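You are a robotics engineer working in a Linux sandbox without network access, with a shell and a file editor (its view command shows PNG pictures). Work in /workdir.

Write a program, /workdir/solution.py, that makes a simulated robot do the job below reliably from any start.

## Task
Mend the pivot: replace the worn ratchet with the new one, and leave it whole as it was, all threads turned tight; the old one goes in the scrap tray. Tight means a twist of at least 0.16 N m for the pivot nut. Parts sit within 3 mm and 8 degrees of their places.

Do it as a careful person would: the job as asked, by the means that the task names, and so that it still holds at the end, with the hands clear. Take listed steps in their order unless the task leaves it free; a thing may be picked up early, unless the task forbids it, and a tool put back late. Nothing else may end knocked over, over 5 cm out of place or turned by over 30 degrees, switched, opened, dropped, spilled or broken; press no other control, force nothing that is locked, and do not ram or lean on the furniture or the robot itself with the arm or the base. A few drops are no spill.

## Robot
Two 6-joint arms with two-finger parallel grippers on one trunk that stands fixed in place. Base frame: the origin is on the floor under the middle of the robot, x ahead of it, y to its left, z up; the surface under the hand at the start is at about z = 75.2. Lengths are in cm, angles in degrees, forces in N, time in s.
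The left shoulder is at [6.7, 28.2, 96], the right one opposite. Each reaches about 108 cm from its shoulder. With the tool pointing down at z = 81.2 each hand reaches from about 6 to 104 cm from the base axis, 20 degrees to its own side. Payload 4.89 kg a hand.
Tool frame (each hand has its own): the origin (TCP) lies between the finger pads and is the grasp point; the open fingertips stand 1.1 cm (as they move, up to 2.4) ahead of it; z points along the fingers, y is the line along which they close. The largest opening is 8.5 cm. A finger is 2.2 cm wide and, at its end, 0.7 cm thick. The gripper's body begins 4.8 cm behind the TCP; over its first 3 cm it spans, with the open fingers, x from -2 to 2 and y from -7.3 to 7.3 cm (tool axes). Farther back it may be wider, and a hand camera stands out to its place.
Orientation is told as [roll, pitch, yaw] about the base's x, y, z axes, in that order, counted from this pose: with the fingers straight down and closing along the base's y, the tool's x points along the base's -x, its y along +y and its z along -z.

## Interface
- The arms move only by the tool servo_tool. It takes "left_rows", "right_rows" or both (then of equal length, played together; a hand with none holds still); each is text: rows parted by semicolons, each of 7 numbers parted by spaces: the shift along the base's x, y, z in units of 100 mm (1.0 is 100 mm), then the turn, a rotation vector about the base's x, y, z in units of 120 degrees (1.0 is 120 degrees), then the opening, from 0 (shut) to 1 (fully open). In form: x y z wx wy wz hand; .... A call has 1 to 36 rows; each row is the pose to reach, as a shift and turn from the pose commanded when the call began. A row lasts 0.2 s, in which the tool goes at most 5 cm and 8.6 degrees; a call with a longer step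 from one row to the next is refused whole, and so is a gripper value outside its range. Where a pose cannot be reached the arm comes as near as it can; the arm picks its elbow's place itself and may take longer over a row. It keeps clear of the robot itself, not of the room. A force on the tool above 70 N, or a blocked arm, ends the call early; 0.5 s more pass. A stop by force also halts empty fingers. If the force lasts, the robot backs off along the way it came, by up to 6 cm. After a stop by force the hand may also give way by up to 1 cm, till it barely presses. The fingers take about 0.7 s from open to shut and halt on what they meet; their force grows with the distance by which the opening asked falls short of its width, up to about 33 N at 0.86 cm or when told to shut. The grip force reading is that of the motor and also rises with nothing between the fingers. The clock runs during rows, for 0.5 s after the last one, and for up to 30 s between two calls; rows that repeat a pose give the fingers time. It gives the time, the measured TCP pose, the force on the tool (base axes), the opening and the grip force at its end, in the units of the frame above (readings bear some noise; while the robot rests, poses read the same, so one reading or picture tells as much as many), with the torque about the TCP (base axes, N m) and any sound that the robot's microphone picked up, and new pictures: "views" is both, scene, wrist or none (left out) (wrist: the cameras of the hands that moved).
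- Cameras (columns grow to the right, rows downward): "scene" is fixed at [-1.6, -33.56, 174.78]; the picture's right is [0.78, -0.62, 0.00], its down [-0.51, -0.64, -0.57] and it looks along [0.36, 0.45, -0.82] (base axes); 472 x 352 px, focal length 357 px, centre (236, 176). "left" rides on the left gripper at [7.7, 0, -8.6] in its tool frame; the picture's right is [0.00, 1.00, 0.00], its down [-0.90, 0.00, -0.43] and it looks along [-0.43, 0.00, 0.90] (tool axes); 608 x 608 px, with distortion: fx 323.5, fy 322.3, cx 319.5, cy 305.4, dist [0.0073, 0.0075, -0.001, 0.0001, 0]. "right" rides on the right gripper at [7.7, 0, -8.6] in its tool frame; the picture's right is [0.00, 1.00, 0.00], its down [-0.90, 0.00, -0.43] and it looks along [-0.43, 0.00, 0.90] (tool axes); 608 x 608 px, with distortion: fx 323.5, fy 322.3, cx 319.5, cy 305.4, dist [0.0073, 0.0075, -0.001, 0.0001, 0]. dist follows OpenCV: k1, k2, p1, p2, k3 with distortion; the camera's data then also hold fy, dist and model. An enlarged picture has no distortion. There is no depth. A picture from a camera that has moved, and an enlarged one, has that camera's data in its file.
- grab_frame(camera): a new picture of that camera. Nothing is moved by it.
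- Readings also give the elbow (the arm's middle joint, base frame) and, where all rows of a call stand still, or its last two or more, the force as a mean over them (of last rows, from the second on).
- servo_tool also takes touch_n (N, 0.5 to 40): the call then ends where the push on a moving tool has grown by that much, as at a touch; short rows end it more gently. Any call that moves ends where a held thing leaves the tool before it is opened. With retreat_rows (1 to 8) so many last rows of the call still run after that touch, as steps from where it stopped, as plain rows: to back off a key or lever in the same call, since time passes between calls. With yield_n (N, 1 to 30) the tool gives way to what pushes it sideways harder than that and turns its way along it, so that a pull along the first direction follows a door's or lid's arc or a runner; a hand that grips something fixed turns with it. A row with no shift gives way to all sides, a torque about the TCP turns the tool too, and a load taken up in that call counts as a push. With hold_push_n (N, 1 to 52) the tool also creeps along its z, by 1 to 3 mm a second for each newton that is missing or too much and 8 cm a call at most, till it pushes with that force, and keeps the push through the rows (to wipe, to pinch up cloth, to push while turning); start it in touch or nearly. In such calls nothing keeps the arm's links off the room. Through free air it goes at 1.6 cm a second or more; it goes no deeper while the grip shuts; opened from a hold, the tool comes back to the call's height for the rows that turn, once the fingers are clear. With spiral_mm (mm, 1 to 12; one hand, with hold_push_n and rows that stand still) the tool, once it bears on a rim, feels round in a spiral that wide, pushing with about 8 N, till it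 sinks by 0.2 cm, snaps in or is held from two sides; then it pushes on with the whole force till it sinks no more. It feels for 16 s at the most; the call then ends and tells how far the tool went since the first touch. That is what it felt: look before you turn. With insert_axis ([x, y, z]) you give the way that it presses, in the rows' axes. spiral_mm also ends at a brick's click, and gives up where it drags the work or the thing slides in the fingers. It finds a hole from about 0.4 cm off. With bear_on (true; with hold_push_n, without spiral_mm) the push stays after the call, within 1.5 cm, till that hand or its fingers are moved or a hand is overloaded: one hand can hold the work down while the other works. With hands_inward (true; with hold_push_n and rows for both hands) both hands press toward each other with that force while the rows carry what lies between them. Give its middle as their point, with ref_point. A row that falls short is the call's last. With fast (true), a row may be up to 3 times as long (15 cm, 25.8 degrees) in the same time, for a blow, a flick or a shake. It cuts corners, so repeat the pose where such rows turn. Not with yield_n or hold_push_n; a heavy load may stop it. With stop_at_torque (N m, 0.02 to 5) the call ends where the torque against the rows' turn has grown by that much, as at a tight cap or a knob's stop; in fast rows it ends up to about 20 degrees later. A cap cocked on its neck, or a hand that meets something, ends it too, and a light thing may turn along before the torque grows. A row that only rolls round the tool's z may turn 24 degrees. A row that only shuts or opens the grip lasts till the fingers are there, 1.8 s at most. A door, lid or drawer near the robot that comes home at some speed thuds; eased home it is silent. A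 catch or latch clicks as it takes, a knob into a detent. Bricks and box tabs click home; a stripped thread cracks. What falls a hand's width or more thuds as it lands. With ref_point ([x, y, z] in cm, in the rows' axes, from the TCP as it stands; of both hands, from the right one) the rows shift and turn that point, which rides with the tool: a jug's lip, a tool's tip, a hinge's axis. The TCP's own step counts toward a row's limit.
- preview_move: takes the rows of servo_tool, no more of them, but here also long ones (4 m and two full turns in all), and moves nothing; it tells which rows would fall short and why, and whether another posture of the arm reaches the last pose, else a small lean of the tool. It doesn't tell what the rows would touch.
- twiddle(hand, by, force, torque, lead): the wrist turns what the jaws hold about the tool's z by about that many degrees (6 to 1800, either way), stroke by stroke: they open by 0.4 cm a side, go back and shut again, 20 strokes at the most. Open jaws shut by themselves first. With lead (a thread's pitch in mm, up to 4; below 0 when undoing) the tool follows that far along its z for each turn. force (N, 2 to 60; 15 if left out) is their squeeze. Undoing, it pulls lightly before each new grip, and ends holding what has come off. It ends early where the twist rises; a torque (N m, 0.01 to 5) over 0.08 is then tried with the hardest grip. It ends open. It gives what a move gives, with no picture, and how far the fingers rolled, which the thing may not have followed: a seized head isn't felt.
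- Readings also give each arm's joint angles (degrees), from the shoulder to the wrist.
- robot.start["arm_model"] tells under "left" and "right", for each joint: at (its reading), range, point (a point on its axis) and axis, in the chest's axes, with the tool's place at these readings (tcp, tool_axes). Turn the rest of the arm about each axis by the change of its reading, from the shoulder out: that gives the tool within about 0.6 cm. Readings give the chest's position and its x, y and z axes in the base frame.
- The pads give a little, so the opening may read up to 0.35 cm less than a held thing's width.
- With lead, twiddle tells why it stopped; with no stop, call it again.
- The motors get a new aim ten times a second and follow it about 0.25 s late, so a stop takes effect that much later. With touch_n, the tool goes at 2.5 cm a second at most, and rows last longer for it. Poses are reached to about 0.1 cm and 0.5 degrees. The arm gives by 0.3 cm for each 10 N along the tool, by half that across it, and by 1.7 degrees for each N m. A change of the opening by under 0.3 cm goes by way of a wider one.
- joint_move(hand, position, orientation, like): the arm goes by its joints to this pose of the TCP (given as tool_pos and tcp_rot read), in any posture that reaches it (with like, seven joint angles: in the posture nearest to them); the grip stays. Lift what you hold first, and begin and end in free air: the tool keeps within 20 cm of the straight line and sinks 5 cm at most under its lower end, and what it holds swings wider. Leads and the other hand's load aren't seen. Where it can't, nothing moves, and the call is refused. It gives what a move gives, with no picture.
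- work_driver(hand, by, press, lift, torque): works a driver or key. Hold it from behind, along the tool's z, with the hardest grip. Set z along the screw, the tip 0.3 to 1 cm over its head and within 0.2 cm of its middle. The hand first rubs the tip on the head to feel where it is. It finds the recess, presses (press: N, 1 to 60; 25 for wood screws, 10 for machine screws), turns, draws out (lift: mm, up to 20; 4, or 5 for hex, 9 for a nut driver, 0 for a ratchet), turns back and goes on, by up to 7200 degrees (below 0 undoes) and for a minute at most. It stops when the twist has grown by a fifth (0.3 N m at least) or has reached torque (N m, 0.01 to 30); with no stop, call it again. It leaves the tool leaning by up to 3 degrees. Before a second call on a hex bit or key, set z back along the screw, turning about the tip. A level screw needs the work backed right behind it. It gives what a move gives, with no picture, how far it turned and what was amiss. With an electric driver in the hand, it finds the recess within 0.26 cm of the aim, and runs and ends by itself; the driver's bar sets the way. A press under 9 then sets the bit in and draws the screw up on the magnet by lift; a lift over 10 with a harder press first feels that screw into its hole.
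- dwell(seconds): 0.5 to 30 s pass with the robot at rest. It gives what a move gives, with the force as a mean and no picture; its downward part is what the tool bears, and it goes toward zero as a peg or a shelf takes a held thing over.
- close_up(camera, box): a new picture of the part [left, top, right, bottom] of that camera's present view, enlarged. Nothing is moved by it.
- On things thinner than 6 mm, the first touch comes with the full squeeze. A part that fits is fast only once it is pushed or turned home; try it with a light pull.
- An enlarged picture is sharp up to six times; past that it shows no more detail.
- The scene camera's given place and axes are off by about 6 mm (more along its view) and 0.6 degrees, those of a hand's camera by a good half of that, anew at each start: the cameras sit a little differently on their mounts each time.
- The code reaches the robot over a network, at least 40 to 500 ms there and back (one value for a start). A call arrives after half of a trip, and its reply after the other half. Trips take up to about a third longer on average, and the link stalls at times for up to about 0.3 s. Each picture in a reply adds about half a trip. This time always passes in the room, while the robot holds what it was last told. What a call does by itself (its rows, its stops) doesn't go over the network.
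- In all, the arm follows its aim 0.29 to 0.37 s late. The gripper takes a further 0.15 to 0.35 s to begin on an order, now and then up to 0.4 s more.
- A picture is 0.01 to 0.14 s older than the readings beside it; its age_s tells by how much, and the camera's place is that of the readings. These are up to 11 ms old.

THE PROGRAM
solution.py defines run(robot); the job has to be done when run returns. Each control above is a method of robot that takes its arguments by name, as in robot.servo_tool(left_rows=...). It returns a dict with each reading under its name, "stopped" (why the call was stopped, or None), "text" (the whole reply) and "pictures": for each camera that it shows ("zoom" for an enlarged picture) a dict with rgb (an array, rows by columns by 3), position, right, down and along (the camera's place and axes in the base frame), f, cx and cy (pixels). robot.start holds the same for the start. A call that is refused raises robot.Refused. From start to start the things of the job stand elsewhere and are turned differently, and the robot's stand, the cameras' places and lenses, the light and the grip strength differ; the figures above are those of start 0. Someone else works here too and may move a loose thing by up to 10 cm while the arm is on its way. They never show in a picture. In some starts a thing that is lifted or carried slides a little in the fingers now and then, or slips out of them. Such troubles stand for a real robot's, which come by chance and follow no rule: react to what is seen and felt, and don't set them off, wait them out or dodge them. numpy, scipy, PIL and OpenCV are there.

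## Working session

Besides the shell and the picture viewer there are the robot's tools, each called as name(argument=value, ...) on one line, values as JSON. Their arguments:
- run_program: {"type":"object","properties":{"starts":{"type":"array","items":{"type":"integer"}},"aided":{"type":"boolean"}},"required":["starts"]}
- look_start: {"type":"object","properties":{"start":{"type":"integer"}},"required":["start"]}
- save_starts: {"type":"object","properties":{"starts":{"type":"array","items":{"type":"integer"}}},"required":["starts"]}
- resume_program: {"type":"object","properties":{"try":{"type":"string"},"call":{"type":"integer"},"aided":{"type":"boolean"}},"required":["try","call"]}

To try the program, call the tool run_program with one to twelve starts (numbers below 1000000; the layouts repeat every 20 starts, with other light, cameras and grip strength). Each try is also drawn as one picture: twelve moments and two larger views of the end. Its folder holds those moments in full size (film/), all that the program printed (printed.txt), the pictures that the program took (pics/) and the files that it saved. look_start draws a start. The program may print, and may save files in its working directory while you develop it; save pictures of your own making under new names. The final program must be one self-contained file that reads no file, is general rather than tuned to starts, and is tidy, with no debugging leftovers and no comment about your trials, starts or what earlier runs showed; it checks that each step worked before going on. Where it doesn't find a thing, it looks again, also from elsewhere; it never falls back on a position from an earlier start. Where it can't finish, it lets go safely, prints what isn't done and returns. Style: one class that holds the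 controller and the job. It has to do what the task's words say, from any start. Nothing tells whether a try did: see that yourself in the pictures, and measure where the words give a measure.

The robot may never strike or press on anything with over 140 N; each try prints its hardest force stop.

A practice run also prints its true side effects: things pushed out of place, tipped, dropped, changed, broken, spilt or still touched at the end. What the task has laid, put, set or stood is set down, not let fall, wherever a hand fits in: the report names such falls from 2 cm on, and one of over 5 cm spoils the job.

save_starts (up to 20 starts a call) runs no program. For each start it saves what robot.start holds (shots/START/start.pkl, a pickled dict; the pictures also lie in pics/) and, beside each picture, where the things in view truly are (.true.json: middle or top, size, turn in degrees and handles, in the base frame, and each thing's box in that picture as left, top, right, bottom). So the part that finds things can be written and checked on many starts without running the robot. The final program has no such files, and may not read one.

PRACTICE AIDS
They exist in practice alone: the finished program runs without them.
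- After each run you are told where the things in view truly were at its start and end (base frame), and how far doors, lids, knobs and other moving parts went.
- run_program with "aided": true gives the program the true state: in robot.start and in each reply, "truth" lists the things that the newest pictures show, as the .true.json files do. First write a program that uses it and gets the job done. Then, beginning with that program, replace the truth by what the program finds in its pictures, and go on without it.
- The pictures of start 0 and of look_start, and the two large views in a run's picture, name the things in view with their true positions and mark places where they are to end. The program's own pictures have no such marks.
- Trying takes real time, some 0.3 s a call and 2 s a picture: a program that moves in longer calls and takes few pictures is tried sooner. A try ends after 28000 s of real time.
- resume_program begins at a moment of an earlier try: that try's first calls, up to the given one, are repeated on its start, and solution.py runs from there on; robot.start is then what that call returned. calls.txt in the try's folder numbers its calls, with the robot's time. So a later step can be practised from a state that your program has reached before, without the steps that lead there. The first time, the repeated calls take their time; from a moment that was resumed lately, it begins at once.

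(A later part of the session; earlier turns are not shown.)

```bash
cd /workdir; ls runs | tail -2; paste <(grep "^P" runs/015_start1/log.txt | sed -E 's/ +/ /g' | cut -c3-) <(grep "^P" runs/015_start3/log.txt | sed -E 's/ +/ /g; s/.*err//; s/\] \[[^]]*\]$/]/')
```

```text
015_start1
015_start3
down [ 0 0 -2] err [-0.02 0. 0.08] [1.5, 1.3, 89.8] [31.7, 13.4, 0.0, 65.9, 77.3, 90.3, -58.2]	 [ 0.09 -0.08 0.03] [1.3, 1.1, 90.2]
down [ 0. 0. -0.25] err [-0.01 -0.01 0.02] [1.5, 1.2, 89.8] [31.7, 13.3, 0.0, 66.5, 77.9, 90.3, -58.2]	 [ 0.04 -0.01 0. ] [1.3, 1.1, 90.2]
down [ 0. 0. -0.25] err [0.01 0. 0.06] [1.5, 1.2, 89.8] [31.6, 13.2, 0.0, 66.8, 78.2, 90.3, -58.2]	 [ 0.03 -0.02 0. ] [1.3, 1.1, 90.2]
down [ 0. 0. -0.25] err [0.01 0. 0.1 ] [1.5, 1.3, 89.8] [31.6, 13.2, 0.0, 67.3, 78.5, 90.3, -58.2]	 [ 0.04 -0.02 0.04] [1.3, 1.1, 90.2]
down [ 0. 0. -0.25] err [ 0. -0.03 0.1 ] [1.5, 1.3, 89.8] [31.6, 13.1, 0.0, 67.7, 78.9, 90.3, -58.2]	 [-0.04 -0.1 0.07] [1.3, 1.1, 90.2]
down [ 0. 0. -0.25] err [-0.01 -0.02 0.06] [1.5, 1.3, 89.8] [31.6, 13.1, 0.0, 68.2, 79.3, 90.3, -58.2]	 [ 0.03 -0.17 0.04] [1.3, 1.1, 90.2]
x+ [ 0.05 0. -0.15] err [0.04 0.03 0. ] [1.5, 1.2, 89.8] [31.6, 13.1, 0.0, 68.5, 79.7, 90.3, -58.2]	 [ 0.05 -0.1 0.1 ] [1.3, 1.1, 90.2]
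x+ [ 0.05 0. -0.15] err [-0.01 0.02 0.01] [1.5, 1.3, 89.8] [31.6, 13.1, 0.0, 68.7, 79.9, 90.3, -58.2]	 [ 0. -0.11 -0.06] [1.3, 1.1, 90.2]
x+ [ 0.05 0. -0.15] err [-0.05 0.01 -0.07] [1.5, 1.3, 89.8] [31.6, 13.1, 0.0, 69.1, 80.2, 90.3, -58.2]	 [-0.02 0.01 -0.07] [1.3, 1.1, 90.2]
x+ [ 0.05 0. -0.15] err [ 0.03 -0.06 -0.01] [1.5, 1.3, 89.8] [31.5, 13.1, 0.0, 69.1, 80.3, 90.3, -58.3]	 [-0.06 0. -0.02] [1.3, 1.1, 90.2]
x- [-0.05 0. -0.15] err [ 0.06 -0.06 0.03] [1.5, 1.3, 89.8] [31.5, 13.1, 0.0, 69.3, 80.4, 90.3, -58.3]	 [-0.02 0. -0.08] [1.3, 1.1, 90.2]
x- [-0.05 0. -0.15] err [ 0.13 -0.05 0. ] [1.5, 1.3, 89.8] [31.5, 13.0, 0.0, 69.7, 80.7, 90.3, -58.3]	 [ 0.03 0.01 -0.03] [1.3, 1.1, 90.2]
x- [-0.05 0. -0.15] err [ 0.06 0.02 -0.06] [1.5, 1.3, 89.8] [31.6, 12.9, 0.0, 70.1, 81.1, 90.3, -58.2]	 [-0.05 0.01 0.02] [1.3, 1.1, 90.2]
x- [-0.05 0. -0.15] err [0.09 0. 0.01] [1.5, 1.3, 89.8] [31.6, 12.9, 0.0, 70.2, 81.2, 90.3, -58.2]	 [ 0.06 -0.06 0.09] [1.3, 1.1, 90.2]
y+ [ 0. 0.05 -0.15] err [ 0. -0.08 0.04] [1.5, 1.3, 89.8] [31.6, 12.8, 0.0, 70.6, 81.4, 90.3, -58.2]	 [ 0.07 0. -0.04] [1.3, 1.1, 90.2]
y+ [ 0. 0.05 -0.15] err [-0.03 -0.02 -0.02] [1.5, 1.3, 89.8] [31.7, 12.8, 0.0, 70.8, 81.7, 90.3, -58.1]	 [ 0.01 0.04 -0.09] [1.3, 1.1, 90.2]
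y+ [ 0. 0.05 -0.15] err [0.02 0.07 0.03] [1.5, 1.3, 89.8] [31.8, 13.0, 0.0, 70.8, 81.8, 90.3, -58.0]	 [-0.05 0.06 -0.06] [1.3, 1.1, 90.2]
y+ [ 0. 0.05 -0.15] err [0.05 0.01 0.04] [1.5, 1.3, 89.8] [31.8, 13.0, 0.0, 71.0, 82.0, 90.3, -58.0]	 [-0.06 -0.01 0.01] [1.3, 1.1, 90.2]
y- [ 0. -0.05 -0.15] err [ 0.05 -0.04 -0.04] [1.5, 1.3, 89.8] [31.7, 12.9, 0.0, 71.5, 82.4, 90.3, -58.1]	 [-0.06 0.05 -0.04] [1.3, 1.1, 90.2]
y- [ 0. -0.05 -0.15] err [0.06 0. 0.03] [1.5, 1.3, 89.8] [31.7, 12.9, 0.0, 71.6, 82.5, 90.3, -58.1]	 [-0.06 0.1 0.01] [1.3, 1.1, 90.2]
y- [ 0. -0.05 -0.15] err [-0.03 0.03 -0.03] [1.5, 1.3, 89.8] [31.7, 12.7, 0.0, 72.1, 82.9, 90.3, -58.1]	 [0.01 0.03 0.05] [1.3, 1.1, 90.2]
y- [ 0. -0.05 -0.15] err [0.11 0. 0.02] [1.5, 1.3, 89.8] [31.6, 12.8, 0.0, 72.2, 83.0, 90.3, -58.2]	 [-0.07 0.02 -0.12] [1.3, 1.1, 90.2]
touch [ 0. 0. -0.6] err [ 0. -0.01 0.05] [1.5, 1.3, 89.8] [31.6, 12.6, 0.0, 73.2, 83.9, 90.3, -58.2]	 [-0.03 0.01 0.07] [1.3, 1.1, 90.2]
touch [ 0. 0. -0.6] err [ 0.03 -0.02 0.02] [1.5, 1.3, 89.8] [31.6, 12.5, 0.0, 74.2, 84.8, 90.3, -58.2]	 [-0.03 0. 0.04] [1.3, 1.1, 90.2]
up [0 0 2] err [-0.01 -0.05 0.02] [1.5, 1.2, 89.8] [31.6, 12.7, 0.0, 71.1, 81.9, 90.3, -58.2]	 [-0.06 -0.02 0.02] [1.3, 1.1, 90.2]
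down [ 0 0 -1] err [-0.02 0.04 0.03] [1.5, 1.3, 89.8] [31.7, 12.7, 0.0, 72.6, 83.3, 90.3, -58.1]	 [-0.07 0.09 0.06] [1.3, 1.1, 90.2]
x+ [0.05 0. 0. ] err [0.05 0. 0.06] [1.5, 1.3, 89.8] [31.6, 12.7, 0.0, 72.5, 83.3, 90.3, -58.2]	 [ 0. 0.09 -0.05] [1.3, 1.1, 90.2]
x+ [0.05 0. 0. ] err [0. 0. 0.05] [1.5, 1.3, 89.8] [31.6, 12.7, 0.0, 72.5, 83.3, 90.3, -58.2]	 [-0.07 0.09 -0.04] [1.3, 1.1, 90.2]
x+ [0.05 0. 0. ] err [-0.05 0. 0.05] [1.5, 1.3, 89.8] [31.6, 12.7, 0.0, 72.5, 83.3, 90.3, -58.2]	 [-0.05 -0.01 -0.05] [1.3, 1.1, 90.2]
x+ [0.05 0. 0. ] err [0. 0.02 0.02] [1.5, 1.3, 89.8] [31.6, 12.9, 0.0, 72.3, 83.2, 90.3, -58.2]	 [-0.07 0.11 -0.13] [1.3, 1.1, 90.2]
x- [-0.05 0. 0. ] err [0.04 0.02 0.02] [1.5, 1.3, 89.8] [31.6, 12.8, 0.0, 72.3, 83.2, 90.3, -58.2]	 [-0.01 0.08 -0.02] [1.3, 1.1, 90.2]
x- [-0.05 0. 0. ] err [-0.01 -0.01 0.03] [1.5, 1.3, 89.8] [31.6, 12.7, 0.0, 72.5, 83.3, 90.3, -58.2]	 [ 0.04 0.08 -0.03] [1.3, 1.1, 90.2]
x- [-0.05 0. 0. ] err [-0.04 -0.05 0.04] [1.5, 1.3, 89.8] [31.6, 12.6, 0.0, 72.7, 83.3, 90.3, -58.2]	 [-0.09 -0.04 -0.01] [1.3, 1.1, 90.2]
x- [-0.05 0. 0. ] err [ 0.01 -0.04 0.04] [1.5, 1.3, 89.8] [31.6, 12.6, 0.0, 72.7, 83.3, 90.3, -58.2]	 [-0.04 -0.04 -0.01] [1.3, 1.1, 90.2]
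y+ [0. 0.05 0. ] err [-0.02 0.01 0.03] [1.5, 1.3, 89.8] [31.7, 12.7, 0.0, 72.6, 83.3, 90.3, -58.1]	 [-0.12 -0.01 -0.14] [1.3, 1.1, 90.2]
y+ [0. 0.05 0. ] err [0.03 0.07 0.06] [1.5, 1.3, 89.8] [31.8, 12.9, 0.0, 72.3, 83.2, 90.3, -58.0]	 [-0.03 0. -0.12] [1.3, 1.1, 90.2]
y+ [0. 0.05 0. ] err [0.03 0.03 0.05] [1.5, 1.3, 89.8] [31.8, 12.9, 0.0, 72.3, 83.2, 90.3, -58.0]	 [-0.03 -0.05 -0.12] [1.3, 1.1, 90.2]
y+ [0. 0.05 0. ] err [ 0.03 -0.03 0.05] [1.5, 1.3, 89.8] [31.8, 12.9, 0.0, 72.3, 83.2, 90.3, -58.0]	 [ 0.06 -0.05 -0.02] [1.3, 1.1, 90.2]
y- [ 0. -0.05 0. ] err [0.03 0.03 0.05] [1.5, 1.3, 89.8] [31.8, 12.9, 0.0, 72.3, 83.2, 90.3, -58.0]	 [ 0.06 -0.01 -0.03] [1.3, 1.1, 90.2]
y- [ 0. -0.05 0. ] err [-0.04 0.05 0.03] [1.5, 1.3, 89.8] [31.8, 12.7, 0.0, 72.5, 83.3, 90.3, -58.0]	 [-0.04 -0.02 0.06] [1.3, 1.1, 90.2]
y- [ 0. -0.05 0. ] err [-0.03 0.01 0.03] [1.5, 1.2, 89.8] [31.7, 12.7, 0.0, 72.6, 83.3, 90.3, -58.1]	 [-0.08 -0.04 -0.03] [1.3, 1.1, 90.2]
y- [ 0. -0.05 0. ] err [-0.03 0.06 0.04] [1.5, 1.3, 89.8] [31.7, 12.7, 0.0, 72.6, 83.3, 90.3, -58.1]	 [-0.08 0.01 -0.03] [1.3, 1.1, 90.2]
down [ 0. 0. -0.25] err [-0.02 0.07 0.1 ] [1.5, 1.3, 89.8] [31.7, 12.6, 0.0, 72.9, 83.6, 90.3, -58.1]	 [-0.11 0. 0.03] [1.3, 1.1, 90.2]
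down [ 0. 0. -0.25] err [ 0.09 0.06 -0.03] [1.5, 1.3, 89.8] [31.7, 12.7, 0.0, 73.3, 84.0, 90.3, -58.1]	 [-0.1 0.01 0.07] [1.3, 1.1, 90.2]
down [ 0. 0. -0.25] err [-0.03 0.04 0.01] [1.5, 1.3, 89.8] [31.7, 12.6, 0.0, 73.8, 84.4, 90.3, -58.1]	 [-0.1 -0.12 0.05] [1.3, 1.1, 90.2]
none [0 0 0] err [-0.03 0.04 0. ] [1.5, 1.3, 89.8] [31.7, 12.6, 0.0, 73.8, 84.4, 90.3, -58.1]	 [-0.11 -0.12 0.05] [1.3, 1.1, 90.2]
none [0 0 0] err [-0.03 0.04 0.01] [1.5, 1.3, 89.8] [31.7, 12.6, 0.0, 73.8, 84.4, 90.3, -58.1]	 [-0.11 -0.12 0.05] [1.3, 1.1, 90.2]
none [0 0 0] err [-0.03 0.04 0.01] [1.5, 1.3, 89.8] [31.7, 12.6, 0.0, 73.8, 84.4, 90.3, -58.1]	 [-0.11 -0.12 0.05] [1.3, 1.1, 90.2]
```

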